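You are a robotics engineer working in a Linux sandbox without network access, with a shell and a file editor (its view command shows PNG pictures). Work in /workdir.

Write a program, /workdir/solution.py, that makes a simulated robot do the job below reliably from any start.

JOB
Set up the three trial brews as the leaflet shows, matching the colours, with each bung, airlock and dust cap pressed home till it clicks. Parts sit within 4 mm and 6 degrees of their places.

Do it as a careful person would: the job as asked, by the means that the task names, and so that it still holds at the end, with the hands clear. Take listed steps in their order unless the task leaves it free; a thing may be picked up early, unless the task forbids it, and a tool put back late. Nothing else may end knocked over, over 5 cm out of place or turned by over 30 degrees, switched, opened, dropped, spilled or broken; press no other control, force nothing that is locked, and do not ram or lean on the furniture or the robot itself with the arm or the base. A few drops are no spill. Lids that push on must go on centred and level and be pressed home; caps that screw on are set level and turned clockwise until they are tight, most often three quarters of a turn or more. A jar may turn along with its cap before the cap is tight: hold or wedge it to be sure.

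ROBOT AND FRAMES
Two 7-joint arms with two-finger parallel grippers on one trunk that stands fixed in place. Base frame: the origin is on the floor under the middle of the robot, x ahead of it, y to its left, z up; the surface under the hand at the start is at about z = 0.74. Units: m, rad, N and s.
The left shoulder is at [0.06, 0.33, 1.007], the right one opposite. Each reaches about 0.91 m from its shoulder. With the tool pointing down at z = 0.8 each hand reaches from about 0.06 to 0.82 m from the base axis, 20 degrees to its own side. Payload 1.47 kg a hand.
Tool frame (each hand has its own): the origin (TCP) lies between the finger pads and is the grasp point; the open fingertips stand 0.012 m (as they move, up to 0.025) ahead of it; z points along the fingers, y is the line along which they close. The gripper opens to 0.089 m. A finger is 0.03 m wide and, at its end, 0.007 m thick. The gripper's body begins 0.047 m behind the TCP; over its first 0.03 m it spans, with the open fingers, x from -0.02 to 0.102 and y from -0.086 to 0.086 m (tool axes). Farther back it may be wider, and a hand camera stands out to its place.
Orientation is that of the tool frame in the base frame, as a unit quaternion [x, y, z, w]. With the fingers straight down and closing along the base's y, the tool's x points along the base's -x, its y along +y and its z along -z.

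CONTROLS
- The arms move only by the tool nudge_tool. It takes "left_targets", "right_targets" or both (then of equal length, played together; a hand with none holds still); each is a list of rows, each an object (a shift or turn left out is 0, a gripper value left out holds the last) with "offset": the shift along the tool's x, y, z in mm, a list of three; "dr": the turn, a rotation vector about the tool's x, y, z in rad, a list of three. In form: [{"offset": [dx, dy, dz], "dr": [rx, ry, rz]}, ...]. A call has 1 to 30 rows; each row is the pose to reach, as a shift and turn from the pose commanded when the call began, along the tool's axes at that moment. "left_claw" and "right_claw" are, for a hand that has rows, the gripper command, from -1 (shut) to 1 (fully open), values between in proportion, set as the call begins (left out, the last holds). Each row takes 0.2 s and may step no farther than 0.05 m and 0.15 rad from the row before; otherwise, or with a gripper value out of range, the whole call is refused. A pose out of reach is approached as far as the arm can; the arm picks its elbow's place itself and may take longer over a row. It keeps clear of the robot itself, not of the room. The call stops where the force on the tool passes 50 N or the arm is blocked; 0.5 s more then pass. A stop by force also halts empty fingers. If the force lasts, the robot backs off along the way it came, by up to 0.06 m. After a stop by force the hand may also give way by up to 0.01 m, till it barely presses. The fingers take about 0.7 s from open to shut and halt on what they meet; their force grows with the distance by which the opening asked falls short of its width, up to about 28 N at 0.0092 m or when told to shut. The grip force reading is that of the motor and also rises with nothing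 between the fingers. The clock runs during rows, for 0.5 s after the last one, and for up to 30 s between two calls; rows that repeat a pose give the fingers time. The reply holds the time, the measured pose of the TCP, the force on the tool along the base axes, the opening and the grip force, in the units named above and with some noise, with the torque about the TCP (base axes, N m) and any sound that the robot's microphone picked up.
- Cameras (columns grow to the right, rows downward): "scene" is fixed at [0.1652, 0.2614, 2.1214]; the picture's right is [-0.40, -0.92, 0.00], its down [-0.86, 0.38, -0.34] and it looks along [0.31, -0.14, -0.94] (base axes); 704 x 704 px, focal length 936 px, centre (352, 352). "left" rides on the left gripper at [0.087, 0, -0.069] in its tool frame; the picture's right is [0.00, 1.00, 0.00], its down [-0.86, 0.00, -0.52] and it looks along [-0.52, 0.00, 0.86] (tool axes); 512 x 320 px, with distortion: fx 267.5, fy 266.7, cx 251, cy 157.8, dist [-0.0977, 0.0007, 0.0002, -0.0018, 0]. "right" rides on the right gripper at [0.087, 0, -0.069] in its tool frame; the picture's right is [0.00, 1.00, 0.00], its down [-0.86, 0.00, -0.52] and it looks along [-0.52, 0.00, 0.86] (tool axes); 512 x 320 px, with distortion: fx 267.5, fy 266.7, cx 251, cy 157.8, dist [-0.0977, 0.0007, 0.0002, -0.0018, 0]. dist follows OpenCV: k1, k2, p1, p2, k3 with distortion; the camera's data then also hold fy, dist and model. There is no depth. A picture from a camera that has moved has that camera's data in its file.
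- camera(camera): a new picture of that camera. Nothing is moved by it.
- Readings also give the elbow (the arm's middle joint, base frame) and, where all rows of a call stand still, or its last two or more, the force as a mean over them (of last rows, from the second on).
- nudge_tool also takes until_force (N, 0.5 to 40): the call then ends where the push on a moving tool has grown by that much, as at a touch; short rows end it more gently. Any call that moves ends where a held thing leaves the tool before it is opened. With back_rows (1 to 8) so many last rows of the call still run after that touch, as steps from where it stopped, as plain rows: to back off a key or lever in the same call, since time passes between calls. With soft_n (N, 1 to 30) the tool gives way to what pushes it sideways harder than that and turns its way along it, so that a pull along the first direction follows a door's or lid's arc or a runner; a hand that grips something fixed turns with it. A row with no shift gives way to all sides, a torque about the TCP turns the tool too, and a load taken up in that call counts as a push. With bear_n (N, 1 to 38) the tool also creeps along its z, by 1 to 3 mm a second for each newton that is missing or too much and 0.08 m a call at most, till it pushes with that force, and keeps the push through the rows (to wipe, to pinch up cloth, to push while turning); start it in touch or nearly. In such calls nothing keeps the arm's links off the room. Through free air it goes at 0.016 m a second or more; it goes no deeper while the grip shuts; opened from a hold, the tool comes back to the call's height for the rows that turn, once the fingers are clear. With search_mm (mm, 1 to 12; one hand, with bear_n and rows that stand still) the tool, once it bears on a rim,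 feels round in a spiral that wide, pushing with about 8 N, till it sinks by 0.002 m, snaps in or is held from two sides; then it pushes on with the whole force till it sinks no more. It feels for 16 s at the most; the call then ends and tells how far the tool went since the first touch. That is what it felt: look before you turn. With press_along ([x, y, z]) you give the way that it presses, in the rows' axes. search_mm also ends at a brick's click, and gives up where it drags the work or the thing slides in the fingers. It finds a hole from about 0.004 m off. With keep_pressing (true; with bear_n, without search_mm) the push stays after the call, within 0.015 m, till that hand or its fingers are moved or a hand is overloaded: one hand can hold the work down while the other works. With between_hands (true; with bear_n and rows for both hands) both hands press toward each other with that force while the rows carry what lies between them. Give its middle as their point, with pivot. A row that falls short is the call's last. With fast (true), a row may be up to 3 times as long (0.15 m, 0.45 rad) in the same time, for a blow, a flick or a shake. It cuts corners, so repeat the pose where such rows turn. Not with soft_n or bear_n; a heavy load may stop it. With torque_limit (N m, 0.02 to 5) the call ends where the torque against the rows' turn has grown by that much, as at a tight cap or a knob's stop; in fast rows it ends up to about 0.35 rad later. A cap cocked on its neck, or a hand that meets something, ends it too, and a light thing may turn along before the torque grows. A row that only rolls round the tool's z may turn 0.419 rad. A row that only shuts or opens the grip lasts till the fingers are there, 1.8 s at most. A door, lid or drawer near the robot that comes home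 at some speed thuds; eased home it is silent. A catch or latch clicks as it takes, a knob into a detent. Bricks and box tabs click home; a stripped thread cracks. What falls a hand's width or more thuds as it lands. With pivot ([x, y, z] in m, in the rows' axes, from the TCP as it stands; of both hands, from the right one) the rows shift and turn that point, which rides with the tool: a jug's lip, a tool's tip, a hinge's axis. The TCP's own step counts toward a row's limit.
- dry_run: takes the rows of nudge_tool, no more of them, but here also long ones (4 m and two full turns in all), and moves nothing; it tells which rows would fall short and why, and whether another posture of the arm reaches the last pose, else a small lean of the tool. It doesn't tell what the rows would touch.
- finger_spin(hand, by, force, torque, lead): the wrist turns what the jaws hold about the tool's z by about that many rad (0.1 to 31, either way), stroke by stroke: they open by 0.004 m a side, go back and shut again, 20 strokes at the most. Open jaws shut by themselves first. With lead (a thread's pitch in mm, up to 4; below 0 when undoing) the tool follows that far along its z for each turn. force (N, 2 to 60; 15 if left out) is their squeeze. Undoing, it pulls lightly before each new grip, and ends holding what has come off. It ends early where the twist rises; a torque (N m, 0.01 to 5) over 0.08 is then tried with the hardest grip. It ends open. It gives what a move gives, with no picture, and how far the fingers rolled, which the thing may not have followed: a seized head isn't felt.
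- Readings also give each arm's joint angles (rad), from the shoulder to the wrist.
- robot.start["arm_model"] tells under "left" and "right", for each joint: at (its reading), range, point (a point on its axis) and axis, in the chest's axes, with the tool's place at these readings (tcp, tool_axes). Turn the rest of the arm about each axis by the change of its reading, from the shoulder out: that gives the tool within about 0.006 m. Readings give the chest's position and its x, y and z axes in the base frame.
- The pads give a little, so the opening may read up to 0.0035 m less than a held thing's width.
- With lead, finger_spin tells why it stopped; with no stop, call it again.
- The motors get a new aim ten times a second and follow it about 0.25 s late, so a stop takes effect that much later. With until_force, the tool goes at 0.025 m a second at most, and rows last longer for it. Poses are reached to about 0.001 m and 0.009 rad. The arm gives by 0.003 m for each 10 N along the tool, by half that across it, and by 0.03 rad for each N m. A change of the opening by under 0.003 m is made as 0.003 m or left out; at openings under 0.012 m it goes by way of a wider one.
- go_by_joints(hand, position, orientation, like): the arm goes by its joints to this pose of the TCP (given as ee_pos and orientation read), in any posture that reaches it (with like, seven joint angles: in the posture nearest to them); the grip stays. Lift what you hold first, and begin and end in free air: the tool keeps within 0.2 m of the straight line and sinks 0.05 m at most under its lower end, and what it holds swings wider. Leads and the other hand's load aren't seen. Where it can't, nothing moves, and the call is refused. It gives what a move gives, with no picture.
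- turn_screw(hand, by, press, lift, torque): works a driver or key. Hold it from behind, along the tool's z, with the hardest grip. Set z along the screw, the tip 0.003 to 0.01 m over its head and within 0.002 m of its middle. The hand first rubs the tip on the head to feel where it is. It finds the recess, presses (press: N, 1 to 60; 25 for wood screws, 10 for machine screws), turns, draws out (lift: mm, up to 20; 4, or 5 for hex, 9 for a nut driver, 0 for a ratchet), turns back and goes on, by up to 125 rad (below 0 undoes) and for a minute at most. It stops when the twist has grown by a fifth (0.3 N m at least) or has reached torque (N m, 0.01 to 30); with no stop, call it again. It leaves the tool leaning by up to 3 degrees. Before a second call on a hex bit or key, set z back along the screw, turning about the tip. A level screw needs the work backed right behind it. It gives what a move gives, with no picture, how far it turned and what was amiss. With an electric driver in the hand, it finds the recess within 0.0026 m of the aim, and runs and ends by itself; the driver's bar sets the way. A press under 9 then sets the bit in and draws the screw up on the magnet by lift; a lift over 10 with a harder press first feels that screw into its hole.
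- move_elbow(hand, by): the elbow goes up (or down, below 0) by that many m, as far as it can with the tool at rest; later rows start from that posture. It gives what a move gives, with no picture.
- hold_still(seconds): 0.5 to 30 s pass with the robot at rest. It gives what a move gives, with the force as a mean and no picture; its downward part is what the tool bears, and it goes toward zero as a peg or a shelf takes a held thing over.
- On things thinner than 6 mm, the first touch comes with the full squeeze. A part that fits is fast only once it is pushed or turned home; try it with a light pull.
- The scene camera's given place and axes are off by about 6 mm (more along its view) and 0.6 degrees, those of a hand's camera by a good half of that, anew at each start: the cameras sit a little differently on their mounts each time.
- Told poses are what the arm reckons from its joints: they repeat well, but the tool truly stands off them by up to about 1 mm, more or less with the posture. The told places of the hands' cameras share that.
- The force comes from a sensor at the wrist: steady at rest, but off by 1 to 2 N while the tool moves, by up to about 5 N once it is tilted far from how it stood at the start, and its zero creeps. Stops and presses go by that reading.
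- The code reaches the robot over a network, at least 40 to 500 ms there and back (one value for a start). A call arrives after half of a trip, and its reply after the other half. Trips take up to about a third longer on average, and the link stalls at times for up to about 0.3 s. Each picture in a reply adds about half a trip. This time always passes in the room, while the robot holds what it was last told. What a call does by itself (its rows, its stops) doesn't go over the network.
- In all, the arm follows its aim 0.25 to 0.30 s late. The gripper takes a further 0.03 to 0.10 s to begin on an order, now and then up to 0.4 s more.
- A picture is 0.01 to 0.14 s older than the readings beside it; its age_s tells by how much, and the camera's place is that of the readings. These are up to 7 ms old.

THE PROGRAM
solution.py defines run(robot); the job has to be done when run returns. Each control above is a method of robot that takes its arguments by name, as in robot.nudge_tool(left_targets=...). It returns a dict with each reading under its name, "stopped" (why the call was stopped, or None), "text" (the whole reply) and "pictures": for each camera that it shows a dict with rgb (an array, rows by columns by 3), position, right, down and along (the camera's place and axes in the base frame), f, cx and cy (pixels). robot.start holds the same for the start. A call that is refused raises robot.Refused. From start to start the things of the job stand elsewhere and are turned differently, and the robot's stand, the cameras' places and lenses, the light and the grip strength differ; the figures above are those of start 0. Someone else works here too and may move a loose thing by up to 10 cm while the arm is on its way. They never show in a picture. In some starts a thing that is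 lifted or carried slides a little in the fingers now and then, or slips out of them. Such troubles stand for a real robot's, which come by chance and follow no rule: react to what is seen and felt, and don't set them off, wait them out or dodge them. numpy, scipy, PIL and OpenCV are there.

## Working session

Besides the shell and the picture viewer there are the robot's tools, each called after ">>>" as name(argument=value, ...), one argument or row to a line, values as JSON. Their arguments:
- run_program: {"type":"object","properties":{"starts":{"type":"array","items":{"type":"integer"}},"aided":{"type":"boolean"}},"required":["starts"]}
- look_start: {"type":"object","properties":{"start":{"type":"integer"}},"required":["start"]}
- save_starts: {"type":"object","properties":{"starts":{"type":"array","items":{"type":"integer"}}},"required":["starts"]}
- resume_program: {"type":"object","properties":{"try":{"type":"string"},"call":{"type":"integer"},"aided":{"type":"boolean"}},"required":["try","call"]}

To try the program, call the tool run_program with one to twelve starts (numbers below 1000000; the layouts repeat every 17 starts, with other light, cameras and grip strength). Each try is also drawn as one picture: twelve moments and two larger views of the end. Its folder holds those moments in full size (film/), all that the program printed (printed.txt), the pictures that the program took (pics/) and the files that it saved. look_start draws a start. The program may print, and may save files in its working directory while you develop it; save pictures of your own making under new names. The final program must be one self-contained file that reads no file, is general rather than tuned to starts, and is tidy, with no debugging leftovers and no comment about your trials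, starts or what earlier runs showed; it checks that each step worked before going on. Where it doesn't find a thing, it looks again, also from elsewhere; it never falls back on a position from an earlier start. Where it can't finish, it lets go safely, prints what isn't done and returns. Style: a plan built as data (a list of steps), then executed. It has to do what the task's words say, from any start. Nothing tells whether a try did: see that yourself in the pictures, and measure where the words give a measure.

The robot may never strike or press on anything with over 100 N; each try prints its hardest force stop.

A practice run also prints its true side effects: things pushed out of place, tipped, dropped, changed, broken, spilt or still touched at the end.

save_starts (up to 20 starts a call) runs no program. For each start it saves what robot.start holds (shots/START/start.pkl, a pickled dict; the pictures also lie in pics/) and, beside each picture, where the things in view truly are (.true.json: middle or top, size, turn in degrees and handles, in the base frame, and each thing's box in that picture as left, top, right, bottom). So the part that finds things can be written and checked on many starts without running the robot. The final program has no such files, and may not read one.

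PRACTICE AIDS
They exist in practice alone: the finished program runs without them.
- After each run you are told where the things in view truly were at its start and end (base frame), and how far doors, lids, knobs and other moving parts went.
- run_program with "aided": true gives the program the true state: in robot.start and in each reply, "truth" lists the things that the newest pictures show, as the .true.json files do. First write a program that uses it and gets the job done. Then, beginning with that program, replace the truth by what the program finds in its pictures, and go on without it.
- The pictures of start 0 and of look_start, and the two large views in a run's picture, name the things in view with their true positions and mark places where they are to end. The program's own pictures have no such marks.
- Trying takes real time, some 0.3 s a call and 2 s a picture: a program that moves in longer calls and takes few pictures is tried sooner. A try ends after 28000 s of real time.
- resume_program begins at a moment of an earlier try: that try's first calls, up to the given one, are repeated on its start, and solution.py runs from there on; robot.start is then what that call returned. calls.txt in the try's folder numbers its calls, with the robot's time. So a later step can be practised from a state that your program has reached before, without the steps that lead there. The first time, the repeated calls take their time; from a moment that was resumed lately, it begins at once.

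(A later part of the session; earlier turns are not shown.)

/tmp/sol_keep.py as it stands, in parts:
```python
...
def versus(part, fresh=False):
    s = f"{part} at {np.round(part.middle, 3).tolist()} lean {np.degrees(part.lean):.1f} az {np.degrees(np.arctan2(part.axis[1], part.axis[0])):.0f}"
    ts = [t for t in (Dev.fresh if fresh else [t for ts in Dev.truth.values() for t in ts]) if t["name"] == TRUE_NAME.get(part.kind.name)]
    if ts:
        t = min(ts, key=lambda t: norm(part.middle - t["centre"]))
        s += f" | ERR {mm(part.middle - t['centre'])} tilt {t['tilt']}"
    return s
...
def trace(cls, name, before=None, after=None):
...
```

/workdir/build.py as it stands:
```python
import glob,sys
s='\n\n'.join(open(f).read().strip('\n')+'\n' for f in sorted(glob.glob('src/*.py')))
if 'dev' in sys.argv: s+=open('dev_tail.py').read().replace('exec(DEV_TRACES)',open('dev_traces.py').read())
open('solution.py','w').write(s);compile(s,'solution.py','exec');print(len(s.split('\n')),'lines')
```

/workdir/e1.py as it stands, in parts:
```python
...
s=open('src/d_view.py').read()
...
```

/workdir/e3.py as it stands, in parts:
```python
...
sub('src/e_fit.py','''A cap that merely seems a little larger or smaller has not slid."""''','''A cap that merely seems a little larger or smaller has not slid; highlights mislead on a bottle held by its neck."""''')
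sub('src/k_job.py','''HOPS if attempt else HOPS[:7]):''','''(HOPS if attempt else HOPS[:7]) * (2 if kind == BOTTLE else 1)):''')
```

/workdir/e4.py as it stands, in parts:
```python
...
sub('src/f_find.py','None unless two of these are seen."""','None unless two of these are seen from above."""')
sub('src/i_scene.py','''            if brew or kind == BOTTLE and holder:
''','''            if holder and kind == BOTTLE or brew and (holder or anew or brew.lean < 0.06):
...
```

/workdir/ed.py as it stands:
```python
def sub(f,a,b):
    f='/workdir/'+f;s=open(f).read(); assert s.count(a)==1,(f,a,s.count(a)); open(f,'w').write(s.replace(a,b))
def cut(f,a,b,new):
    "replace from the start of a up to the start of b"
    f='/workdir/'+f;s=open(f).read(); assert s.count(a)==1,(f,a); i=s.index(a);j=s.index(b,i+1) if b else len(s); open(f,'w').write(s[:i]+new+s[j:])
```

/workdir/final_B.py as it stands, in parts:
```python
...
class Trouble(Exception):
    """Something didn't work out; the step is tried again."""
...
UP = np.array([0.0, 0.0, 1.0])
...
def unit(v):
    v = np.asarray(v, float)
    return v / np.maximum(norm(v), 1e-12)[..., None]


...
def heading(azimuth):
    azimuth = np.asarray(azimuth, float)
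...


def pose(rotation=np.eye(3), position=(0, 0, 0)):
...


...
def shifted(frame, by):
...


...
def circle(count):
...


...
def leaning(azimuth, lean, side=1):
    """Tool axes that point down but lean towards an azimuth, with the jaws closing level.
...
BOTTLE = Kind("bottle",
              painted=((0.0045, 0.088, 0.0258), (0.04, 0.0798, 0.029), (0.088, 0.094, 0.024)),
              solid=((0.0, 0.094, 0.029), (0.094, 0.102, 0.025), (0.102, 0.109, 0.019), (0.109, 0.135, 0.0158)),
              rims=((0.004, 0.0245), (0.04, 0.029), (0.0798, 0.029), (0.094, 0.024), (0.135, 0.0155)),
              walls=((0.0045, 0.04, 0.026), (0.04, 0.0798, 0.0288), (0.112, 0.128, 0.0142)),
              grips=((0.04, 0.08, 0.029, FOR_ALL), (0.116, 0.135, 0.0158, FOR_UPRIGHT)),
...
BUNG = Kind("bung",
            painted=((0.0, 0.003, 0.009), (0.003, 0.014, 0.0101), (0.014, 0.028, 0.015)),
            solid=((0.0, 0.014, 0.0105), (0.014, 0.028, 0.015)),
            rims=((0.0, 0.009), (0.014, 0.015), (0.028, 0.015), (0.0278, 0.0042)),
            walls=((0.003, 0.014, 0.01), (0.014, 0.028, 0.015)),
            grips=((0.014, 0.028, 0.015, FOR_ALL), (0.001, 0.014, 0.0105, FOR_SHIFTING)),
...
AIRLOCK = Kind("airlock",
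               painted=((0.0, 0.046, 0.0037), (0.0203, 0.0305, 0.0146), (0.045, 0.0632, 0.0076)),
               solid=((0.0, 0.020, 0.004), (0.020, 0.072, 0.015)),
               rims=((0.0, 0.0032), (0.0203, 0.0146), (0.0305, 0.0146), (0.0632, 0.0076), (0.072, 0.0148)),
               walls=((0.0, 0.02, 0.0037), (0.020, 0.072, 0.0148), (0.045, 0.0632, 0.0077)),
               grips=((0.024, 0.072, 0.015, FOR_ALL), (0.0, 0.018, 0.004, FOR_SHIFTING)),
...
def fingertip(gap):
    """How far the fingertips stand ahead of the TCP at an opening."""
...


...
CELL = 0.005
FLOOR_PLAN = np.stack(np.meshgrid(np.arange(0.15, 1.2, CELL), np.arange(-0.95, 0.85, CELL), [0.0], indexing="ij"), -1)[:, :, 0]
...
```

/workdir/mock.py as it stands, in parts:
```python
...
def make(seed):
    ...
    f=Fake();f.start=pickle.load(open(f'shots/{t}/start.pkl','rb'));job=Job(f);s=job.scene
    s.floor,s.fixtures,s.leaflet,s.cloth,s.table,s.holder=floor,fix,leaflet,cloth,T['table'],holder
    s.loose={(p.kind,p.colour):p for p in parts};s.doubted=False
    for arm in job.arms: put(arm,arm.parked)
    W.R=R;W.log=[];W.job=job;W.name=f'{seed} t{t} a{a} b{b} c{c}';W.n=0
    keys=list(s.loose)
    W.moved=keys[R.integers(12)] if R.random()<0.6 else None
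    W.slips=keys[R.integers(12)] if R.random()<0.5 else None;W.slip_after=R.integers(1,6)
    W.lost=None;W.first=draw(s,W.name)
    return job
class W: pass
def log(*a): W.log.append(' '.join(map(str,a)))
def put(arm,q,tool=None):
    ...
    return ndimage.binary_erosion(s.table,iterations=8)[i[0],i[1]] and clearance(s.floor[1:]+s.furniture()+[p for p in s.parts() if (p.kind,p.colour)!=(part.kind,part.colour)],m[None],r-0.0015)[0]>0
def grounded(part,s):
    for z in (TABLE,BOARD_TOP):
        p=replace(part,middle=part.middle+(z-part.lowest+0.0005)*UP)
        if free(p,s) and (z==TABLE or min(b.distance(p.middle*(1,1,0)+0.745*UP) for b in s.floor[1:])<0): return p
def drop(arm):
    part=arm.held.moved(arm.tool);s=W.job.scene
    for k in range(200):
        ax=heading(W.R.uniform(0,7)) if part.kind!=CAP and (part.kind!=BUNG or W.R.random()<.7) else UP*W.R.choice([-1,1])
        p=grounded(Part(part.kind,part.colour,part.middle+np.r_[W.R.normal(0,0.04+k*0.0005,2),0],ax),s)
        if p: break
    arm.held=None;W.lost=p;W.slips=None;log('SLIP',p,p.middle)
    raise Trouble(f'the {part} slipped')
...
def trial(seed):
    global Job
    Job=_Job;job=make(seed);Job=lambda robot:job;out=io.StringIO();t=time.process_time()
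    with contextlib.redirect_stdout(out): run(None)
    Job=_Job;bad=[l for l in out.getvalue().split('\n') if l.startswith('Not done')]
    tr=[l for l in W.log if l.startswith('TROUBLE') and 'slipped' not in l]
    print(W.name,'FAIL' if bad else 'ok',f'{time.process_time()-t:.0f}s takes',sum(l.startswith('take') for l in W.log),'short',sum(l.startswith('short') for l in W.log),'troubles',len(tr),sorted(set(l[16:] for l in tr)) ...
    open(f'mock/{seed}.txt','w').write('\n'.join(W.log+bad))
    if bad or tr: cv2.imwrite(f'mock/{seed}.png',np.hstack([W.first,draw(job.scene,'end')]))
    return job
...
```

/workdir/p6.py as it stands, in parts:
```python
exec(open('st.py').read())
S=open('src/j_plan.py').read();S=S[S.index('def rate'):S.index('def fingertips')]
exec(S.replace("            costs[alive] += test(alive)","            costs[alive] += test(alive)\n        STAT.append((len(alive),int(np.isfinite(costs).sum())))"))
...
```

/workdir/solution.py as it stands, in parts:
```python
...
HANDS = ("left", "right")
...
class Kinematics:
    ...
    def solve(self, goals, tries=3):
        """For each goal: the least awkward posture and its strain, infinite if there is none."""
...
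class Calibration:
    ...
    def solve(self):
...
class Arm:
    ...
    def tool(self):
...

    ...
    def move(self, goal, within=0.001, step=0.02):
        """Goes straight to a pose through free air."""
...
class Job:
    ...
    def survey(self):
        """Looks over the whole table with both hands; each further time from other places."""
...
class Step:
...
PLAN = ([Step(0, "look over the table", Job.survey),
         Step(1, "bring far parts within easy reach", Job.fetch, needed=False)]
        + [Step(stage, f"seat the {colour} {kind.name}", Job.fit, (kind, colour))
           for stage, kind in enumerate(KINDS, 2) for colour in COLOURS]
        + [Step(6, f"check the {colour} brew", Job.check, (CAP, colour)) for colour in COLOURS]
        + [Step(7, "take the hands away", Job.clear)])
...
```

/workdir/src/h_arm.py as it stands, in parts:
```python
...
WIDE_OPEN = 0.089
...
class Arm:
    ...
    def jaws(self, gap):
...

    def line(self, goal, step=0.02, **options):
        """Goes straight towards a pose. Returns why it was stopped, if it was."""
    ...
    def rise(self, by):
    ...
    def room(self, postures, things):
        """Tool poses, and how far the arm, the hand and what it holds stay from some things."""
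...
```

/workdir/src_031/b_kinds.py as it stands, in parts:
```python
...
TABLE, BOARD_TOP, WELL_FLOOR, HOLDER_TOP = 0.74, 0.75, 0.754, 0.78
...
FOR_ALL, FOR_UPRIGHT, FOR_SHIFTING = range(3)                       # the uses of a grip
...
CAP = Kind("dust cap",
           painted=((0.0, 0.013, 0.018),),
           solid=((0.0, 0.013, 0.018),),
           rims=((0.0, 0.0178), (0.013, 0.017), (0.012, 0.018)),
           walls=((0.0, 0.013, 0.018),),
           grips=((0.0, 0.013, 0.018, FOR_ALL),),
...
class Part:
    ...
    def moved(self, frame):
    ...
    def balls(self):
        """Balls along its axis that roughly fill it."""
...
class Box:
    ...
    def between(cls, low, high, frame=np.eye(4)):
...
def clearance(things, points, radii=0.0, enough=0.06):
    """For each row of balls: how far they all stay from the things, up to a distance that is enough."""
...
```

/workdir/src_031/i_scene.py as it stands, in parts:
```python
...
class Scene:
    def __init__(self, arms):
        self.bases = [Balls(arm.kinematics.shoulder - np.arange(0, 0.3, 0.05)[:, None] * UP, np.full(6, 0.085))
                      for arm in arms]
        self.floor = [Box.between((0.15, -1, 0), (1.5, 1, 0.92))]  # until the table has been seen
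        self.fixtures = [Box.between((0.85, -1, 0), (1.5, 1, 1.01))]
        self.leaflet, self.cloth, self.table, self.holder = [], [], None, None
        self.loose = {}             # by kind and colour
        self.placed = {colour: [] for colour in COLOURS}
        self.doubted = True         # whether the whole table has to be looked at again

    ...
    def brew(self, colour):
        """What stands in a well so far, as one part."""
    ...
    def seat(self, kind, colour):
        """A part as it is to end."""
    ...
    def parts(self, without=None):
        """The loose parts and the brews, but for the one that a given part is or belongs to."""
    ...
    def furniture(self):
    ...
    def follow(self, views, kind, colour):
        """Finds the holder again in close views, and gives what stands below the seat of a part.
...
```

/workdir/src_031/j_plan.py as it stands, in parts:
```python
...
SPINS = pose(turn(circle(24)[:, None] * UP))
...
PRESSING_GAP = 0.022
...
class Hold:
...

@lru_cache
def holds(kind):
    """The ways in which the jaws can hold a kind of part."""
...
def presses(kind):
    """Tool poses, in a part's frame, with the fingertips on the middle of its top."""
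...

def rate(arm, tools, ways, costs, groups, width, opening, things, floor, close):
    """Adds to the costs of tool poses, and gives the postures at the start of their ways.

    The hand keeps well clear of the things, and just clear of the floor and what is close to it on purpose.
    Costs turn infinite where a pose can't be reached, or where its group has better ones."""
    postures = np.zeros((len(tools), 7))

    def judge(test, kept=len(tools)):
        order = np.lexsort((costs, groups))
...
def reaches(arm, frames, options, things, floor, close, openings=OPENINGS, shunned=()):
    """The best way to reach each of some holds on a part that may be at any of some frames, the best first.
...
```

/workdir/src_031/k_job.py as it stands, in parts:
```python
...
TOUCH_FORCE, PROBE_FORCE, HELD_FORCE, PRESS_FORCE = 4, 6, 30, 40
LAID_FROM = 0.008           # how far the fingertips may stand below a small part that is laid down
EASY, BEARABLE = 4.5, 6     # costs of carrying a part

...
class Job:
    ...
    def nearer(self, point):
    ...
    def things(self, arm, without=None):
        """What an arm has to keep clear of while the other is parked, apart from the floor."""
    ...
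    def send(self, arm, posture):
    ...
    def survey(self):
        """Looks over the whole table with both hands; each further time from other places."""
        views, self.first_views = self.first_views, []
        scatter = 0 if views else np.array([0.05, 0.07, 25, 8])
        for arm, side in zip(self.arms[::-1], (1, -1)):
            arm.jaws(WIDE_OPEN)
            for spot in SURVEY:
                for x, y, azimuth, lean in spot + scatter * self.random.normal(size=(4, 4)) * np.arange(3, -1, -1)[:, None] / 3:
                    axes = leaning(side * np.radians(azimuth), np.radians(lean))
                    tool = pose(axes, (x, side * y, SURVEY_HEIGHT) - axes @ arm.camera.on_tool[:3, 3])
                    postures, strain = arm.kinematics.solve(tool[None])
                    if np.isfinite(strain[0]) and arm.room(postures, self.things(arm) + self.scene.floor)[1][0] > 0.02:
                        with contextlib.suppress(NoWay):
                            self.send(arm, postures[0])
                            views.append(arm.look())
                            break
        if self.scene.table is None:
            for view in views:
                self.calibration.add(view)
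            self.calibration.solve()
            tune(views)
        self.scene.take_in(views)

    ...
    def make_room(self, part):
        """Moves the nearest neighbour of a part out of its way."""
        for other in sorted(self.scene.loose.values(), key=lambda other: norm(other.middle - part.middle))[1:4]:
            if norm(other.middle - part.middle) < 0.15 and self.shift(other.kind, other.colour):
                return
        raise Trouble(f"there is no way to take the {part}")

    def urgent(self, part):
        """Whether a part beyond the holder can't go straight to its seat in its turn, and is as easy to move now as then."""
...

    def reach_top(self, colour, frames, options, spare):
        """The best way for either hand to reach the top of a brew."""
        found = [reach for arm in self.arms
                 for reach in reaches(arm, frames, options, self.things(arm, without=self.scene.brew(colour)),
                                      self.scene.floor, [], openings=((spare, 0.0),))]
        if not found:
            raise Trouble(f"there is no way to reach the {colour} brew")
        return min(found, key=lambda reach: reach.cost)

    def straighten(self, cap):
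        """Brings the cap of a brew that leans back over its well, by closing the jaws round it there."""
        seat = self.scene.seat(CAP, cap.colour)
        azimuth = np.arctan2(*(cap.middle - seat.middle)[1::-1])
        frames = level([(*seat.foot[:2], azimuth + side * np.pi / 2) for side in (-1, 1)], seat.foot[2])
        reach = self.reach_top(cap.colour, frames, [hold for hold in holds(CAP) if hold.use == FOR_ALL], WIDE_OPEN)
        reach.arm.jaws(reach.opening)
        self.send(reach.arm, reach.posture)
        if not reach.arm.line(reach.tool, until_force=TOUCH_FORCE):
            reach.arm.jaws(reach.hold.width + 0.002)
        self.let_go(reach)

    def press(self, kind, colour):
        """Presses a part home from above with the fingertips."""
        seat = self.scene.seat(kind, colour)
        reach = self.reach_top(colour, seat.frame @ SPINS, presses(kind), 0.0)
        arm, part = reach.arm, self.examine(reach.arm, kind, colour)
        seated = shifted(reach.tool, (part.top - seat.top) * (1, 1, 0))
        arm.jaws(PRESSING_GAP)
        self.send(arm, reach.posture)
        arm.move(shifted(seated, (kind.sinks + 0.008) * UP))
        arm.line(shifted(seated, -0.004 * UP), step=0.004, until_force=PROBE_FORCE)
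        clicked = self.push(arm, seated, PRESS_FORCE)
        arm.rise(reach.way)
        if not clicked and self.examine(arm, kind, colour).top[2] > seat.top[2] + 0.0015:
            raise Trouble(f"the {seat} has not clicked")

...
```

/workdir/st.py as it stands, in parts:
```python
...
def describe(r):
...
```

```bash
cd /workdir && python3 - <<'E'
from ed import *
cut('src/j_plan.py','@lru_cache\ndef presses(kind):','def rate(','''def presses(degrees):
    """Tool poses with the fingertips on top of the origin, at leans up to some degrees."""
    leans = np.radians(np.arange(0, degrees + 1, 15))
    return [Hold(pose(axes, -axes @ (-0.016 * (lean > 0), 0, fingertip(PRESSING_GAP))), PRESSING_GAP,
                 FOR_ALL, 2 * lean + 0.3 * (lean > 0), (lean,)) for lean, axes in zip(leans, leaning(0.0, leans))]


''')
sub('src/i_scene.py','''        self.fixtures = [Box.between((0.85, -1, 0), (1.5, 1, 1.01))]
''','''        self.fixtures = [Box.between((0.85, -1, 0), (1.5, 1, 1.01)), Box.between((-1, 0.55, 0), (2, 2, 2.5)),
                         Box.between((-1, -2, 0), (2, -0.66, 2.5))]
''')
sub('src/k_job.py','''        """Looks over the whole table with both hands; each further time from other places."""''',
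'''        """Looks over the whole table with both hands; each further time from other places, and from further in if a wall is close."""''')
sub('src/k_job.py','''                for x, y, azimuth, lean in spot + scatter * self.random.normal(size=(4, 4)) * np.arange(3, -1, -1)[:, None] / 3:
''','''                for share in np.linspace(0, 1, 4):
                    x, y, azimuth, lean = spot + (1 - share) * scatter * self.random.normal(size=4) + (0, 0.09 * share, 0, 0)
''')
sub('src/k_job.py','''        """Moves the nearest neighbour of a part out of its way."""''','''        """Moves the nearest neighbour of a part out of its way, or else the part itself."""''')
sub('src/k_job.py','''                return
        raise Trouble(f"there is no way to take the {part}")
''','''                return
        self.draw_out(part)

    def draw_out(self, part):
        """Rolls or drags a low part a little towards the open and the robot, with the fingertips on top of it."""
        around, ways = self.scene.furniture() + self.scene.parts(without=part), heading(circle(24))
        middles, radii = part.balls()
        way = ways[np.argmax(clearance(around, middles + 0.5 * STROKE * ways[:, None], radii, 0.03)
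                             + 0.03 * ways @ unit(self.nearer(part.middle).kinematics.shoulder - part.middle))]
        frames = pose(position=(*(part.middle - 0.3 * part.kind.radius * way)[:2], part.highest)) @ SPINS

        def clear_stroke(reach):
            ends = shifted(reach.tool, STROKE * np.array([way / 2, way]))
            postures, reached = reach.arm.kinematics.follow(ends, [reach.posture] * 2)
            return reached.all() and reach.arm.room(postures, self.things(reach.arm, without=part))[1].min() > 0.005

        for arm in self.arms:
            arm.jaws(PRESSING_GAP)
        found = list(filter(clear_stroke, self.reach_top(part, frames, presses(75), 0.0)))
        if not found or part.highest > TABLE + 0.07:
            raise Trouble(f"there is no way to take the {part}")
        reach, arm = found[0], found[0].arm
        self.send(arm, reach.posture)
        if arm.line(shifted(reach.tool, -0.008 * UP), step=0.004, until_force=TOUCH_FORCE):
            arm.line(shifted(arm.tool, -0.002 * UP))
            arm.line(shifted(arm.tool, STROKE * way - 0.001 * UP), step=0.01)
            self.scene.loose[part.kind, part.colour] = part.moved(pose(position=0.5 * STROKE * way))
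        arm.rise(reach.way)
''')
sub('src/k_job.py','''    def reach_top(self, colour, frames, options, spare):
        """The best way for either hand to reach the top of a brew."""
        found = [reach for arm in self.arms
                 for reach in reaches(arm, frames, options, self.things(arm, without=self.scene.brew(colour)),
                                      self.scene.floor, [], openings=((spare, 0.0),))]
        if not found:
            raise Trouble(f"there is no way to reach the {colour} brew")
        return min(found, key=lambda reach: reach.cost)
''','''    def reach_top(self, part, frames, options, spare):
        """The ways for either hand to reach the top of a part or a brew, the best first."""
        found = [reach for arm in self.arms
                 for reach in reaches(arm, frames, options, self.things(arm, without=part), self.scene.floor, [],
                                      openings=((spare, 0.0),))]
        if not found:
            raise Trouble(f"there is no way to reach the {part}")
        return sorted(found, key=lambda reach: reach.cost)
''')
sub('src/k_job.py','''self.reach_top(cap.colour, frames, [hold for hold in holds(CAP) if hold.use == FOR_ALL], WIDE_OPEN)''','''self.reach_top(self.scene.brew(cap.colour), frames, [hold for hold in holds(CAP) if hold.use == FOR_ALL], WIDE_OPEN)[0]''')
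sub('src/k_job.py','''self.reach_top(colour, seat.frame @ SPINS, presses(kind), 0.0)''','''self.reach_top(self.scene.brew(colour), pose(position=seat.top) @ SPINS, presses(45), 0.0)[0]''')
sub('src/k_job.py','''EASY, BEARABLE''','''STROKE = 0.06               # of the fingertips over a part that they draw into the open
EASY, BEARABLE''')
E
cat dev_tail.py dev_traces.py; sed -n 75,97p src/b_kinds.py
```

```text
# ---- dev only
import time, pickle, sys, traceback, os, functools
np.set_printoptions(suppress=True, linewidth=200, precision=3)
TRUE_NAME = {"bottle": "trial bottle", "bung": "bored bung", "airlock": "airlock", "dust cap": "dust cap"}
class Dev:
    out = None; depth = 0; truth = {}; clock = 0; job = None; n = 0; fresh = []; pics = 0
def log(*a):
    print(f"{Dev.n:4d} {Dev.clock:5.0f} " + " " * Dev.depth + " ".join(str(x) for x in a), file=Dev.out, flush=True)
def mm(v): return np.round(1000 * np.asarray(v), 1).tolist()
def versus(part, fresh=False):
    s = f"{part} at {np.round(part.middle, 3).tolist()} lean {np.degrees(part.lean):.1f} az {np.degrees(np.arctan2(part.axis[1], part.axis[0])):.0f}"
    ts = [t for t in (Dev.fresh if fresh else [t for ts in Dev.truth.values() for t in ts]) if t["name"] == TRUE_NAME.get(part.kind.name)]
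    if ts:
        t = min(ts, key=lambda t: norm(part.middle - t["centre"]))
        s += f" | ERR {mm(part.middle - t['centre'])} tilt {t['tilt']}"
    return s
def describe(r):
    if r is None: return None
    T = r.tool
    fam = tuple(x if isinstance(x, (str, int)) else round(float(x), 3) for x in r.hold.family)
    return f"{r.arm.hand[0]} fam{fam} c{r.cost:.1f}(h{r.hold.cost:.1f}) lean{np.degrees(angle_between(T[:3,2],-UP)):.0f} az{np.degrees(np.arctan2(T[1,2],T[0,2])):.0f} op{r.opening*1000:.0f}"
class Proxy:
    def __init__(s, robot, record=True):
        s.robot, s.start, s.Refused = robot, robot.start, robot.Refused
        s.rec = open("rec.pkl", "wb") if record else None
        s.calls = open("calls.log" if record else os.devnull, "w")
        s.keep(("start", {}, robot.start))
    def keep(s, item):
        name, kw, r = item
        if isinstance(r, dict):
            Dev.clock = r.get("clock", Dev.clock)
            if r.get("truth"):
                Dev.fresh = r["truth"]
                for t in r["truth"]:
                    old = [o for o in Dev.truth.get(t["name"], []) if norm(np.array(o["centre"]) - t["centre"]) > 0.012]
                    Dev.truth[t["name"]] = old + [t]
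            r = dict(r, pictures={h: {k: v for k, v in p.items() if k != "rgb"} for h, p in (r.get("pictures") or {}).items()})
        if s.rec: pickle.dump((name, kw, r), s.rec); s.rec.flush()
    def __getattr__(s, name):
        def call(**kw):
            try:
                r = getattr(s.robot, name)(**kw)
            except s.Refused as e:
                s.keep((name, kw, str(e))); print("REFUSED", name, e, file=s.calls); raise
            Dev.n += 1
            s.keep((name, kw, r))
            h = kw.get("hand") or ("left" if "left_targets" in kw else "right")
            if name not in ("camera", "hold_still"):
                rows = kw.get(h + "_targets")
                brief = {k: v for k, v in kw.items() if k not in ("hand", "like", "orientation", "position", h + "_targets", "press_along")}
                line = f"{name} {h} {len(rows) if rows else ''} {np.round(rows[-1]['offset'], 1).tolist() if rows else ''} {brief} -> {r[h + '_ee_pos']} F{r[h + '_force']} M{r[h + '_ft_torque']} gap {r[h + '_finger_gap']} {r['stopped'] or ''} {r.get('heard') or ''}"
                print(Dev.n, Dev.clock, line, file=s.calls, flush=True)
                if r.get("heard") or (r["stopped"] and "until_force" not in kw): log("!", r["stopped"] or "", r.get("heard") or "")
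            return r
        return call
def trace(cls, name, before=None, after=None):
    inner = getattr(cls, name, None)
    if inner is None: return
    @functools.wraps(inner)
    def outer(self, *a, **k):
        if before: log(name, before(self, *a, **k)); Dev.depth += 1
        try:
            r = inner(self, *a, **k)
        except Trouble as e:
            if not getattr(e, "logged", 0): log("TROUBLE in", name, ":", e); e.logged = 1
            raise
        finally:
            if before: Dev.depth -= 1
        if after:
            text = after(self, r, *a, **k)
            if text: log("=", name, text)
        return r
    setattr(cls, name, outer)
exec(DEV_TRACES)
real_run = run
def run(robot, record=True):
    Dev.out = open("log.txt", "w") if record else sys.stdout
    t0 = time.process_time()
    try:
        real_run(Proxy(robot, record))
    except Exception:
        log("CRASH", traceback.format_exc()); print("CRASH", traceback.format_exc()[-300:])
        if not record: raise
    import resource
    log("END cpu", round(time.process_time() - t0), "MB", resource.getrusage(resource.RUSAGE_SELF).ru_maxrss // 1024)
trace(Job, "survey", lambda s: setattr(Dev, "job", s) or "", lambda s, r: f"missing {[(k.name, c) for k, c in s.scene.missing()]} cam {[mm(a.camera.error) for a in s.arms]}")
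trace(Job, "place", lambda s, k, c: f"{c} {k.name}")
trace(Job, "press", lambda s, k, c: f"{c} {k.name}")
trace(Job, "make_room", lambda s, p: f"{p}")
trace(Job, "prepare", None, lambda s, r, *a, **k: versus(r[0]) + f" cred {credibility(s.scene.of(r[1], r[0]), r[0]):.2f} {'DETOUR' if r[2].rests is not None else ''} {r[2].cost:.1f} {describe(r[2].pick)}")
trace(Job, "take", None, lambda s, r, p, v, reach: f"gap {reach.arm.gap:.4f} in hand {mm(reach.arm.held.middle)} {reach.arm.held.axis}")
trace(Job, "look_past", None, lambda s, r, arm: arm.held and versus(arm.held.moved(r.tool), True) + f" in hand {mm(arm.held.middle)} {arm.held.axis} gap {arm.gap}")
trace(Job, "check", lambda s, k, c: c)
trace(Job, "replan", None, lambda s, r, *a: describe(r))
trace(Job, "examine", None, lambda s, r, *a: versus(r) if r else "NOT THERE")
trace(Scene, "fit_brew", None, lambda s, r, v, c: r and versus(Part.standing(BOTTLE, c.colour, r.foot, r.axis)) + f" cred {credibility(s.of(v, r), r):.2f}" or "NOT SEEN")
trace(Job, "probe", None, lambda s, r, arm, seated, k: f"{1000 * r:.1f} off {mm(arm.tool[:3, 3] - seated[:3, 3])[:2]} F {arm.read('force')}")
trace(Job, "push", None, lambda s, r, arm, seated, f: f"off {mm(arm.tool[:3, 3] - seated[:3, 3])} F {arm.read('force')} clicked {r}")
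trace(Job, "shift", lambda s, k, c: f"{c} {k.name}")
trace(Job, "straighten", lambda s, p: versus(p))
trace(Job, "set_aside", lambda s, *a: "")
trace(Job, "recover", lambda s, *a: "" if isinstance(sys.exc_info()[1], Trouble) else "CRASH " + traceback.format_exc())
trace(Job, "insert"); trace(Job, "fit")
trace(Arm, "travel")
trace(Calibration, "solve", None, lambda s, r: f"{len(s.features)} views {[mm(c.error) for c in s.cameras]}")
PLAN[:] = [replace(step, action=getattr(Job, step.action.__name__)) for step in PLAN]
    def joined(name):
        return getattr(lower, name) + tuple((*(end + rise for end in ends), radius)
                                            for *ends, radius in getattr(upper, name))
    return Kind("brew", joined("painted"), joined("solid"), joined("rims"), joined("walls"), liquid=True)


IN_WELL = replace(BOTTLE, name="brew", painted=((BOTTLE.sinks, *BOTTLE.painted[0][1:]),) + BOTTLE.painted[1:],
                  rims=BOTTLE.rims[1:], walls=BOTTLE.walls[1:])
BREW_WITH = dict(zip(KINDS, itertools.accumulate((IN_WELL,) + KINDS[1:], stacked)))
BELOW = dict(zip(KINDS, (Kind("holder", (), ((0.0, 0.04, 0.06),)), *BREW_WITH.values())))


def distance_to(cylinders, along, across):
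    """How far points lie outside a stack of cylinders (below 0: inside)."""
    nearest = np.inf
    for low, high, radius in cylinders:
        beyond, beside = np.abs(along - (low + high) / 2) - (high - low) / 2, across - radius
        outside = np.hypot(np.maximum(beyond, 0), np.maximum(beside, 0))
        nearest = np.minimum(nearest, outside + np.minimum(np.maximum(beyond, beside), 0))
    return nearest


@dataclass(eq=False)
```

```bash
cd /workdir && cat >> dev_traces.py <<'E'
trace(Job, "draw_out", lambda s, p: versus(p))
trace(Job, "reach_top", None, lambda s, r, *a: [describe(x) for x in r[:3]])
E
cat > resume_tail.py <<'E'

dev_run = run
PLAN[:] = [step for step in PLAN if step.stage in (0, 2, 7)]
def run(robot):
    class Shim:
        start = dict(robot.start, pictures={h: robot.camera(camera=h)["pictures"][h] for h in HANDS})
        def __getattr__(s, name): return getattr(robot, name)
    dev_run(Shim())
E
python3 build.py dev && cat resume_tail.py >> solution.py
```

```text
2349 lines
```

>>> resume_program(
  try="runs/032_start5111",
  call=110,
  aided=true,
)

```text
start 5111: the program ran to its end; ended at 588 s after 234 calls; force stops 0; side effects: none; picture: runs/036_start5111/film.png
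truly, at the start (base frame, m): bottle holder middle [0.591, -0.053, 0.76], turned 177.0 degrees; trial bottle middle [0.591, 0.197, 0.817], turned -82.0 degrees; trial bottle middle [0.646, 0.023, 0.797], turned 154.0 degrees; trial bottle middle [0.5, 0.201, 0.817], turned 142.0 degrees; bored bung middle [0.476, -0.464, 0.764], turned -101.0 degrees; airlock middle [0.557, -0.312, 0.765], turned 82.0 degrees; dust cap middle [0.484, -0.349, 0.756], turned -79.0 degrees; bored bung middle [0.42, -0.518, 0.754], turned 124.0 degrees; airlock middle [0.616, -0.498, 0.765], turned -153.0 degrees; dust cap middle [0.56, -0.511, 0.756], turned 54.0 degrees; bored bung middle [0.603, -0.427, 0.764], turned 117.0 degrees; airlock middle [0.71, -0.527, 0.755], turned -36.0 degrees; dust cap middle [0.535, -0.422, 0.756], turned -122.0 degrees; bottle board middle [0.542, 0.19, 0.745], turned -82.0 degrees; airlock board middle [0.578, -0.41, 0.756], turned -90.0 degrees; gingham napkin middle [0.576, -0.718, 0.761], its own corners [[0.541, -0.667, 0.74], [0.487, -0.739, 0.74], [0.686, -0.816, 0.74], [0.647, -0.649, 0.74]], 32% lying open
truly, at the end (base frame, m): bottle holder middle [0.591, -0.054, 0.76], turned 176.0 degrees; trial bottle middle [0.681, -0.06, 0.821], turned -141.0 degrees; trial bottle middle [0.591, -0.055, 0.821], turned -29.0 degrees; trial bottle middle [0.501, -0.047, 0.821], turned 127.0 degrees; bored bung middle [0.476, -0.464, 0.764], turned -101.0 degrees; airlock middle [0.556, -0.309, 0.764], turned 118.0 degrees; dust cap middle [0.484, -0.349, 0.756], turned -79.0 degrees; bored bung middle [0.42, -0.518, 0.754], turned 124.0 degrees; airlock middle [0.389, -0.238, 0.754], turned -90.0 degrees; dust cap middle [0.56, -0.511, 0.756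], turned 54.0 degrees; bored bung middle [0.603, -0.427, 0.764], turned 117.0 degrees; airlock middle [0.71, -0.527, 0.755], turned -36.0 degrees; dust cap middle [0.535, -0.422, 0.756], turned -122.0 degrees
Setback in trying to seat the yellow bottle: there is no way to take the yellow bottle
Setback in trying to seat the yellow bottle: there is no way to take the yellow bottle
Setback in trying to seat the yellow bottle: there is no way to look at the yellow dot
```

```bash
cd /workdir && grep -v "look_past\|= probe\|= push\|= solve" runs/036_start5111/log.txt | cut -c1-230 | head -70
```

```text
   0   205 survey 
  38   263 = survey missing [] cam [[-1.6, -1.3, -2.7, 0.7, 0.5, 1.0], [2.2, -2.5, -1.5, 2.8, 1.1, 4.7]]
  38   263 place yellow bottle
  50   304  = prepare yellow bottle at [0.92, 0.163, 0.767] lean 90.0 az -79 | ERR [0.1, 1.1, -1.6] tilt 90 cred 1.35  inf None
  50   304  make_room yellow bottle
  50   304   draw_out yellow bottle at [0.92, 0.163, 0.767] lean 90.0 az -79 | ERR [0.1, 1.1, -1.6] tilt 90
  52   309    = reach_top ['l fam(1.047,) c5.6(h2.4) lean60 az-30 op22', 'l fam(1.309,) c10.1(h2.9) lean75 az-15 op22']
  52   309    TROUBLE in draw_out : there is no way to take the yellow bottle
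  52   309 recover 
  52   309 place yellow bottle
  62   323  = prepare yellow bottle at [0.92, 0.163, 0.768] lean 90.0 az -79 | ERR [0.1, 1.3, -1.5] tilt 90 cred 1.35  inf None
  62   323  make_room yellow bottle
  62   323   draw_out yellow bottle at [0.92, 0.163, 0.768] lean 90.0 az -79 | ERR [0.1, 1.3, -1.5] tilt 90
  64   326    = reach_top ['l fam(1.047,) c5.8(h2.4) lean60 az-30 op22', 'l fam(1.309,) c10.4(h2.9) lean75 az-15 op22']
  64   326    TROUBLE in draw_out : there is no way to take the yellow bottle
  64   326 recover 
  64   326 place red bottle
  74   340  = prepare red bottle at [0.591, 0.197, 0.818] lean 0.0 az 0 | ERR [0.4, 0.3, 0.5] tilt 0 cred 1.06  -0.5 l fam(0.116, 30, 1) c0.3(h0.1) lean30 az60 op48
  87   358  = take gap 0.0312 in hand [-30.2, -0.0, 63.4] [ 0.499 -0.    -0.867]
  87   358  = replan l fam() c0.2(h0.0) lean30 az-0 op48
 101   381 place blue bottle
 111   395  = prepare blue bottle at [0.5, 0.201, 0.818] lean 0.0 az 0 | ERR [0.1, 0.4, 0.5] tilt 0 cred 1.35  -0.7 l fam(0.116, 0, 1) c0.1(h0.0) lean0 az0 op48
 124   413  = take gap 0.0312 in hand [0.6, -0.1, 66.8] [-0.001  0.    -1.   ]
 124   413  = replan l fam() c0.1(h0.0) lean0 az90 op48
 137   432 place yellow bottle
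 150   453  = prepare yellow bottle at [0.92, 0.163, 0.768] lean 90.1 az -79 | ERR [0.3, 0.8, -1.4] tilt 90 cred 1.45  inf None
 150   453  make_room yellow bottle
 150   453   draw_out yellow bottle at [0.92, 0.163, 0.768] lean 90.1 az -79 | ERR [0.3, 0.8, -1.4] tilt 90
 152   456    = reach_top ['l fam(1.047,) c4.9(h2.4) lean60 az15 op22', 'l fam(1.309,) c5.2(h2.9) lean75 az15 op22']
 167   482  = prepare yellow bottle at [0.88, 0.155, 0.768] lean 90.1 az -79 | ERR [-0.5, 0.1, -0.8] tilt 90 cred 1.50  6.5 l fam(0.04, 90, 1) c3.9(h0.7) lean30 az11 op74
 179   501  = take gap 0.0576 in hand [10.1, -0.1, 15.2] [1.    0.    0.012]
 179   501  = replan l fam() c3.6(h0.0) lean91 az-105 op67
 179   501  TROUBLE in insert : there is no way to look at the yellow dot
 179   501 recover 
 179   501  set_aside 
 179   501   TROUBLE in replan : there is no way to set down the yellow bottle
 179   501  set_aside 
 179   501   = replan l fam() c0.3(h0.0) lean1 az-90 op75
 183   512 place yellow bottle
 192   527  = prepare yellow bottle at [0.501, 0.375, 0.768] lean 90.1 az -90 | ERR [0.3, 0.2, -0.6] tilt 90 cred 1.45  2.0 l fam(0.04, 90, 1) c0.8(h0.5) lean0 az90 op74
 204   545  = take gap 0.0571 in hand [7.5, 0.0, 6.0] [ 1.    -0.    -0.001]
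 204   545  = replan l fam() c2.1(h0.0) lean90 az-90 op74
 232   588 END cpu 49 MB 269
```

```bash
cd /workdir && awk '$1>=153 && $1<=160' runs/036_start5111/calls.log | cut -c1-220; python3 - <<'E'
from ed import *
sub('mock.py','''    arm.held=None;W.lost=p;W.slips=None''','''    if ROLL and p.lean>1:
        for k in range(50):
            way=np.cross(p.axis,UP)*W.R.choice([-1,1]);r=p
            for step in range(400):
                n=replace(r,middle=r.middle+0.002*way);m,rad=n.balls()
                if clearance(s.furniture()+s.parts()+s.floor[1:],m[None],rad-0.0005)[0]<-0.0002 or not free_table(n,s): break
                r=n
            if free_table(n,s) and r.middle[0]<0.92: p=r;break
            p=grounded(replace(p,axis=heading(W.R.uniform(0,7))),s) or p
        else: log('no roll')
    arm.held=None;W.lost=p;W.slips=None''')
sub('mock.py','def grounded(part,s):','''ROLL=os.environ.get('ROLL')
def free_table(part,s):
    i=((part.middle[:2]-FLOOR_PLAN[0,0,:2])/CELL).astype(int)
    return s.table[i[0],i[1]]
def grounded(part,s):''')
sub('mock.py','''    W.lost=None;W.first''','''    if ROLL: W.slips=[k for k in keys if k[0]==(BOTTLE,BOTTLE,BOTTLE,AIRLOCK,BUNG)[seed%5]][R.integers(3)]
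    W.lost=None;W.first''')
sub('mock.py','''    put(arm,q,goal);return \'\'''','''    put(arm,q,goal);return 'touch' if 'until_force' in o and sys._getframe(1).f_code.co_name=='draw_out' and not log('DRAW',goal[:3,3]) else \'\'''')
sub('mock.py','''f'{time.process_time()-t:.0f}s takes',''','''f'{time.process_time()-t:.0f}s draws',sum(l.startswith('DRAW') for l in W.log),'takes',''')
sub('mock.py','sorted(set(l[16:] for l in tr))[:2]','sorted(set(l[16:].split("[")[0] for l in tr))[:2]')
E
(ROLL=1 timeout 3000 python3 mock.py 200 225 > m0.txt 2>&1 & ROLL=1 timeout 3000 python3 mock.py 225 250 > m1.txt 2>&1 & wait); cat m0.txt m1.txt | cut -c1-190
```

```text
153 458.6 go_by_joints left   {} -> [0.8768, 0.1629, 0.9257] F[0.9, 0.7, -0.8] M[-0.02, -0.04, -0.06] gap 0.0221  
154 459.9 go_by_joints left   {} -> [0.9149, 0.157, 0.8985] F[1.1, 0.7, -1.2] M[-0.02, -0.09, -0.05] gap 0.0221  
155 465.4 nudge_tool left 21 [-72.0, 0.0, 42.0] {'until_force': 4} -> [0.9164, 0.1575, 0.8197] F[0.9, 0.4, -0.7] M[-0.01, -0.04, -0.03] gap 0.0221 stopped in row 21 (left hand): the force on the tool changed by as much a
156 466.7 nudge_tool left 1 [-1.7, 0.0, 1.0] {} -> [0.9162, 0.1578, 0.8197] F[1.1, 1.4, 2.1] M[0.05, -0.05, -0.04] gap 0.0221  
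157 468.9 nudge_tool left 7 [-26.9, -29.9, -44.5] {} -> [0.8576, 0.1727, 0.8167] F[1.1, -0.7, 0.7] M[-0.04, -0.03, -0.03] gap 0.0221  
158 470.4 nudge_tool left 3 [65.0, 0.0, -37.5] {} -> [0.858, 0.1734, 0.8921] F[1.2, 0.6, -0.7] M[-0.03, -0.02, -0.03] gap 0.0221  
159 473.8 go_by_joints left   {} -> [0.7501, 0.1958, 0.8464] F[0.4, 0.9, -0.4] M[-0.07, 0.02, -0.05] gap 0.0221  
Still running in the background as job /tmp/bash_jobs.1000/990355f7a606 (pid 14448).
```

```bash
cd /workdir; cat m0.txt m1.txt | cut -c1-170 | grep -v "ok .* draws 0 .* troubles 0"; cat m0.txt m1.txt | wc -l
```

```text
209 t11 a4 b10 c9 ok 81s draws 0 takes 15 short 0 troubles 1 ['there is no way to look at the yellow bottle ']
213 t2 a11 b11 c11 ok 46s draws 0 takes 17 short 0 troubles 1 ['ere is no clear way for the arm ']
214 t0 a1 b1 c7 ok 35s draws 0 takes 16 short 0 troubles 1 ['there is no way to look at the yellow dot ']
215 t3 a4 b10 c3 ok 42s draws 0 takes 15 short 0 troubles 1 ['ere is no clear way for the arm ']
216 t16 a15 b3 c12 ok 46s draws 1 takes 14 short 0 troubles 0 []
221 t6 a7 b8 c4 ok 50s draws 0 takes 14 short 0 troubles 1 ['ere is no clear way for the arm ']
222 t6 a6 b5 c11 ok 40s draws 0 takes 16 short 0 troubles 1 ['there is no way to look at the blue dot ']
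223 t5 a15 b8 c6 ok 43s draws 1 takes 13 short 0 troubles 0 []
224 t7 a1 b1 c12 ok 36s draws 0 takes 15 short 0 troubles 1 ['ere is no clear way for the arm ']
227 t6 a8 b4 c8 ok 49s draws 0 takes 17 short 0 troubles 1 ['ere is no clear way for the arm ']
233 t1 a1 b1 c9 ok 33s draws 0 takes 16 short 0 troubles 1 ['there is no way to look at the yellow dot ']
237 t15 a0 b15 c7 ok 39s draws 0 takes 16 short 0 troubles 1 ['there is no way to look at the red dot ']
241 t7 a3 b3 c6 ok 41s draws 1 takes 13 short 0 troubles 0 []
242 t12 a1 b1 c14 ok 42s draws 0 takes 17 short 0 troubles 1 ['ere is no clear way for the arm ']
244 t16 a1 b1 c7 ok 31s draws 0 takes 15 short 0 troubles 1 ['there is no way to look at the yellow dot ']
50
```

```bash
cd /workdir && cat > exp6_tail.py <<'E'

def to_wall(job):
    part = min((p for p in job.scene.loose.values() if p.kind == BOTTLE and p.lean > 1.3), key=lambda p: p.middle[0])
    wall = FLOOR_PLAN[job.scene.table].max(0)[1] + 0.03
    arm = job.arms[0]
    end = pose(leaning(np.pi / 2, np.radians(20)), (part.middle[0], wall - 0.07, 0.792))
    start = shifted(end, (0, part.middle[1] - 0.085 - end[1, 3], 0))
    q, s = arm.kinematics.solve(shifted(start, 0.1 * UP)[None])
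    arm.jaws(0.05); job.send(arm, q[0]); arm.move(start)
    for _ in range(2):
        log("shove", arm.line(end, step=0.01, until_force=9), arm.tool[:3, 3])
    arm.rise(np.array([0, -0.02, 0.1]))
    job.survey()
    log([versus(p) for p in job.scene.loose.values() if p.kind == BOTTLE])
PLAN[:] = [PLAN[0], Step(1, "shove", to_wall, needed=False)] + [step for step in PLAN if step.stage in (2, 7)]
E
python3 build.py dev && cat exp6_tail.py >> solution.py
```

```text
2349 lines
```

>>> run_program(
  starts=[170,178,182],
  aided=true,
)

```text
start 170: the program ran to its end; ended at 510 s after 268 calls; force stops 0; side effects: none; picture: runs/037_start170/film.png
truly, at the start (base frame, m): bottle holder middle [0.663, -0.006, 0.76], turned 9.0 degrees; trial bottle middle [0.757, 0.4, 0.817], turned -141.0 degrees; trial bottle middle [0.722, 0.251, 0.817], turned 59.0 degrees; trial bottle middle [0.463, 0.372, 0.769], turned 110.0 degrees; bored bung middle [0.761, -0.127, 0.754], turned -54.0 degrees; airlock middle [0.729, -0.202, 0.788], turned 81.0 degrees; dust cap middle [0.616, -0.339, 0.756], turned 104.0 degrees; bored bung middle [0.587, -0.123, 0.755], turned 179.0 degrees; airlock middle [0.844, -0.195, 0.754], turned -177.0 degrees; dust cap middle [0.673, -0.332, 0.756], turned -90.0 degrees; bored bung middle [0.55, -0.276, 0.755], turned -81.0 degrees; airlock middle [0.695, -0.258, 0.765], turned -138.0 degrees; dust cap middle [0.673, -0.188, 0.756], turned -90.0 degrees
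truly, at the end (base frame, m): bottle holder middle [0.663, -0.005, 0.76], turned 10.0 degrees; trial bottle middle [0.574, -0.021, 0.821], turned 159.0 degrees; trial bottle middle [0.664, -0.005, 0.821], turned 44.0 degrees; trial bottle middle [0.751, 0.011, 0.821], turned 136.0 degrees; bored bung middle [0.761, -0.127, 0.754], turned -54.0 degrees; airlock middle [0.729, -0.202, 0.788], turned 81.0 degrees; dust cap middle [0.616, -0.339, 0.756], turned 104.0 degrees; bored bung middle [0.587, -0.123, 0.755], turned 179.0 degrees; airlock middle [0.844, -0.195, 0.754], turned -177.0 degrees; dust cap middle [0.673, -0.332, 0.756], turned -90.0 degrees; bored bung middle [0.55, -0.276, 0.755], turned -81.0 degrees; airlock middle [0.695, -0.258, 0.765], turned -138.0 degrees; dust cap middle [0.673, -0.188, 0.756], turned -90.0 degrees

start 178: the program ran to its end; ended at 369 s after 212 calls; force stops 0; side effects: none; picture: runs/037_start178/film.png
truly, at the start (base frame, m): bottle holder middle [0.612, 0.065, 0.76], turned -158.0 degrees; trial bottle middle [0.459, 0.327, 0.769], turned -90.0 degrees; trial bottle middle [0.696, 0.245, 0.817], turned 71.0 degrees; trial bottle middle [0.64, 0.544, 0.769], turned 4.0 degrees; bored bung middle [0.549, -0.313, 0.755], turned -88.0 degrees; airlock middle [0.775, -0.161, 0.788], turned -84.0 degrees; dust cap middle [0.617, -0.275, 0.756], turned 172.0 degrees; bored bung middle [0.517, -0.18, 0.754], turned -87.0 degrees; airlock middle [0.836, -0.224, 0.754], turned 4.0 degrees; dust cap middle [0.656, -0.358, 0.756], turned -137.0 degrees; bored bung middle [0.542, -0.244, 0.755], turned -91.0 degrees; airlock middle [0.835, -0.308, 0.754], turned 177.0 degrees; dust cap middle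 [0.676, -0.187, 0.756], turned -94.0 degrees; bottle board middle [0.668, 0.34, 0.745], turned -90.0 degrees
truly, at the end (base frame, m): bottle holder middle [0.611, 0.066, 0.76], turned -157.0 degrees; trial bottle middle [0.693, 0.101, 0.821], turned 39.0 degrees; trial bottle middle [0.611, 0.067, 0.821], turned 56.0 degrees; trial bottle middle [0.527, 0.032, 0.821], turned 33.0 degrees; bored bung middle [0.549, -0.313, 0.755], turned -88.0 degrees; airlock middle [0.775, -0.161, 0.788], turned -84.0 degrees; dust cap middle [0.617, -0.275, 0.756], turned 172.0 degrees; bored bung middle [0.517, -0.18, 0.754], turned -87.0 degrees; airlock middle [0.836, -0.224, 0.754], turned 4.0 degrees; dust cap middle [0.656, -0.358, 0.756], turned -137.0 degrees; bored bung middle [0.542, -0.244, 0.755], turned -91.0 degrees; airlock middle [0.835, -0.308, 0.754], turned 177.0 degrees; dust cap middle [0.676, -0.187, 0.756], turned -94.0 degrees

start 182: the program ran to its end; ended at 442 s after 292 calls; force stops 0; side effects: none; picture: runs/037_start182/film.png
truly, at the start (base frame, m): bottle holder middle [0.434, 0.002, 0.76], turned -161.0 degrees; trial bottle middle [0.611, 0.381, 0.817], turned -14.0 degrees; trial bottle middle [0.488, 0.244, 0.817], turned 25.0 degrees; trial bottle middle [0.353, 0.414, 0.769], turned -90.0 degrees; bored bung middle [0.476, -0.395, 0.755], turned 18.0 degrees; airlock middle [0.68, -0.027, 0.755], turned 89.0 degrees; dust cap middle [0.597, -0.265, 0.756], turned -168.0 degrees; bored bung middle [0.473, -0.168, 0.764], turned -137.0 degrees; airlock middle [0.495, -0.315, 0.765], turned 14.0 degrees; dust cap middle [0.573, -0.332, 0.756], turned -90.0 degrees; bored bung middle [0.477, -0.261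, 0.764], turned -108.0 degrees; airlock middle [0.651, -0.368, 0.787], turned -130.0 degrees; dust cap middle [0.573, -0.188, 0.756], turned -90.0 degrees; airlock board middle [0.578, -0.26, 0.756], turned -90.0 degrees; bottle board middle [0.568, 0.34, 0.745], turned -90.0 degrees
truly, at the end (base frame, m): bottle holder middle [0.434, 0.002, 0.76], turned -161.0 degrees; trial bottle middle [0.519, 0.032, 0.821], turned -39.0 degrees; trial bottle middle [0.434, 0.003, 0.821], turned -20.0 degrees; trial bottle middle [0.348, -0.026, 0.821], turned 61.0 degrees; bored bung middle [0.476, -0.395, 0.755], turned 18.0 degrees; airlock middle [0.68, -0.027, 0.755], turned 89.0 degrees; dust cap middle [0.597, -0.265, 0.756], turned -168.0 degrees; bored bung middle [0.473, -0.168, 0.764], turned -137.0 degrees; airlock middle [0.495, -0.315, 0.765], turned 14.0 degrees; dust cap middle [0.573, -0.332, 0.756], turned -90.0 degrees; bored bung middle [0.477, -0.261, 0.764], turned -108.0 degrees; airlock middle [0.651, -0.368, 0.787], turned -130.0 degrees; dust cap middle [0.573, -0.188, 0.756], turned -90.0 degrees
Setback in trying to seat the blue bottle: there is no clear way for the arm
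```

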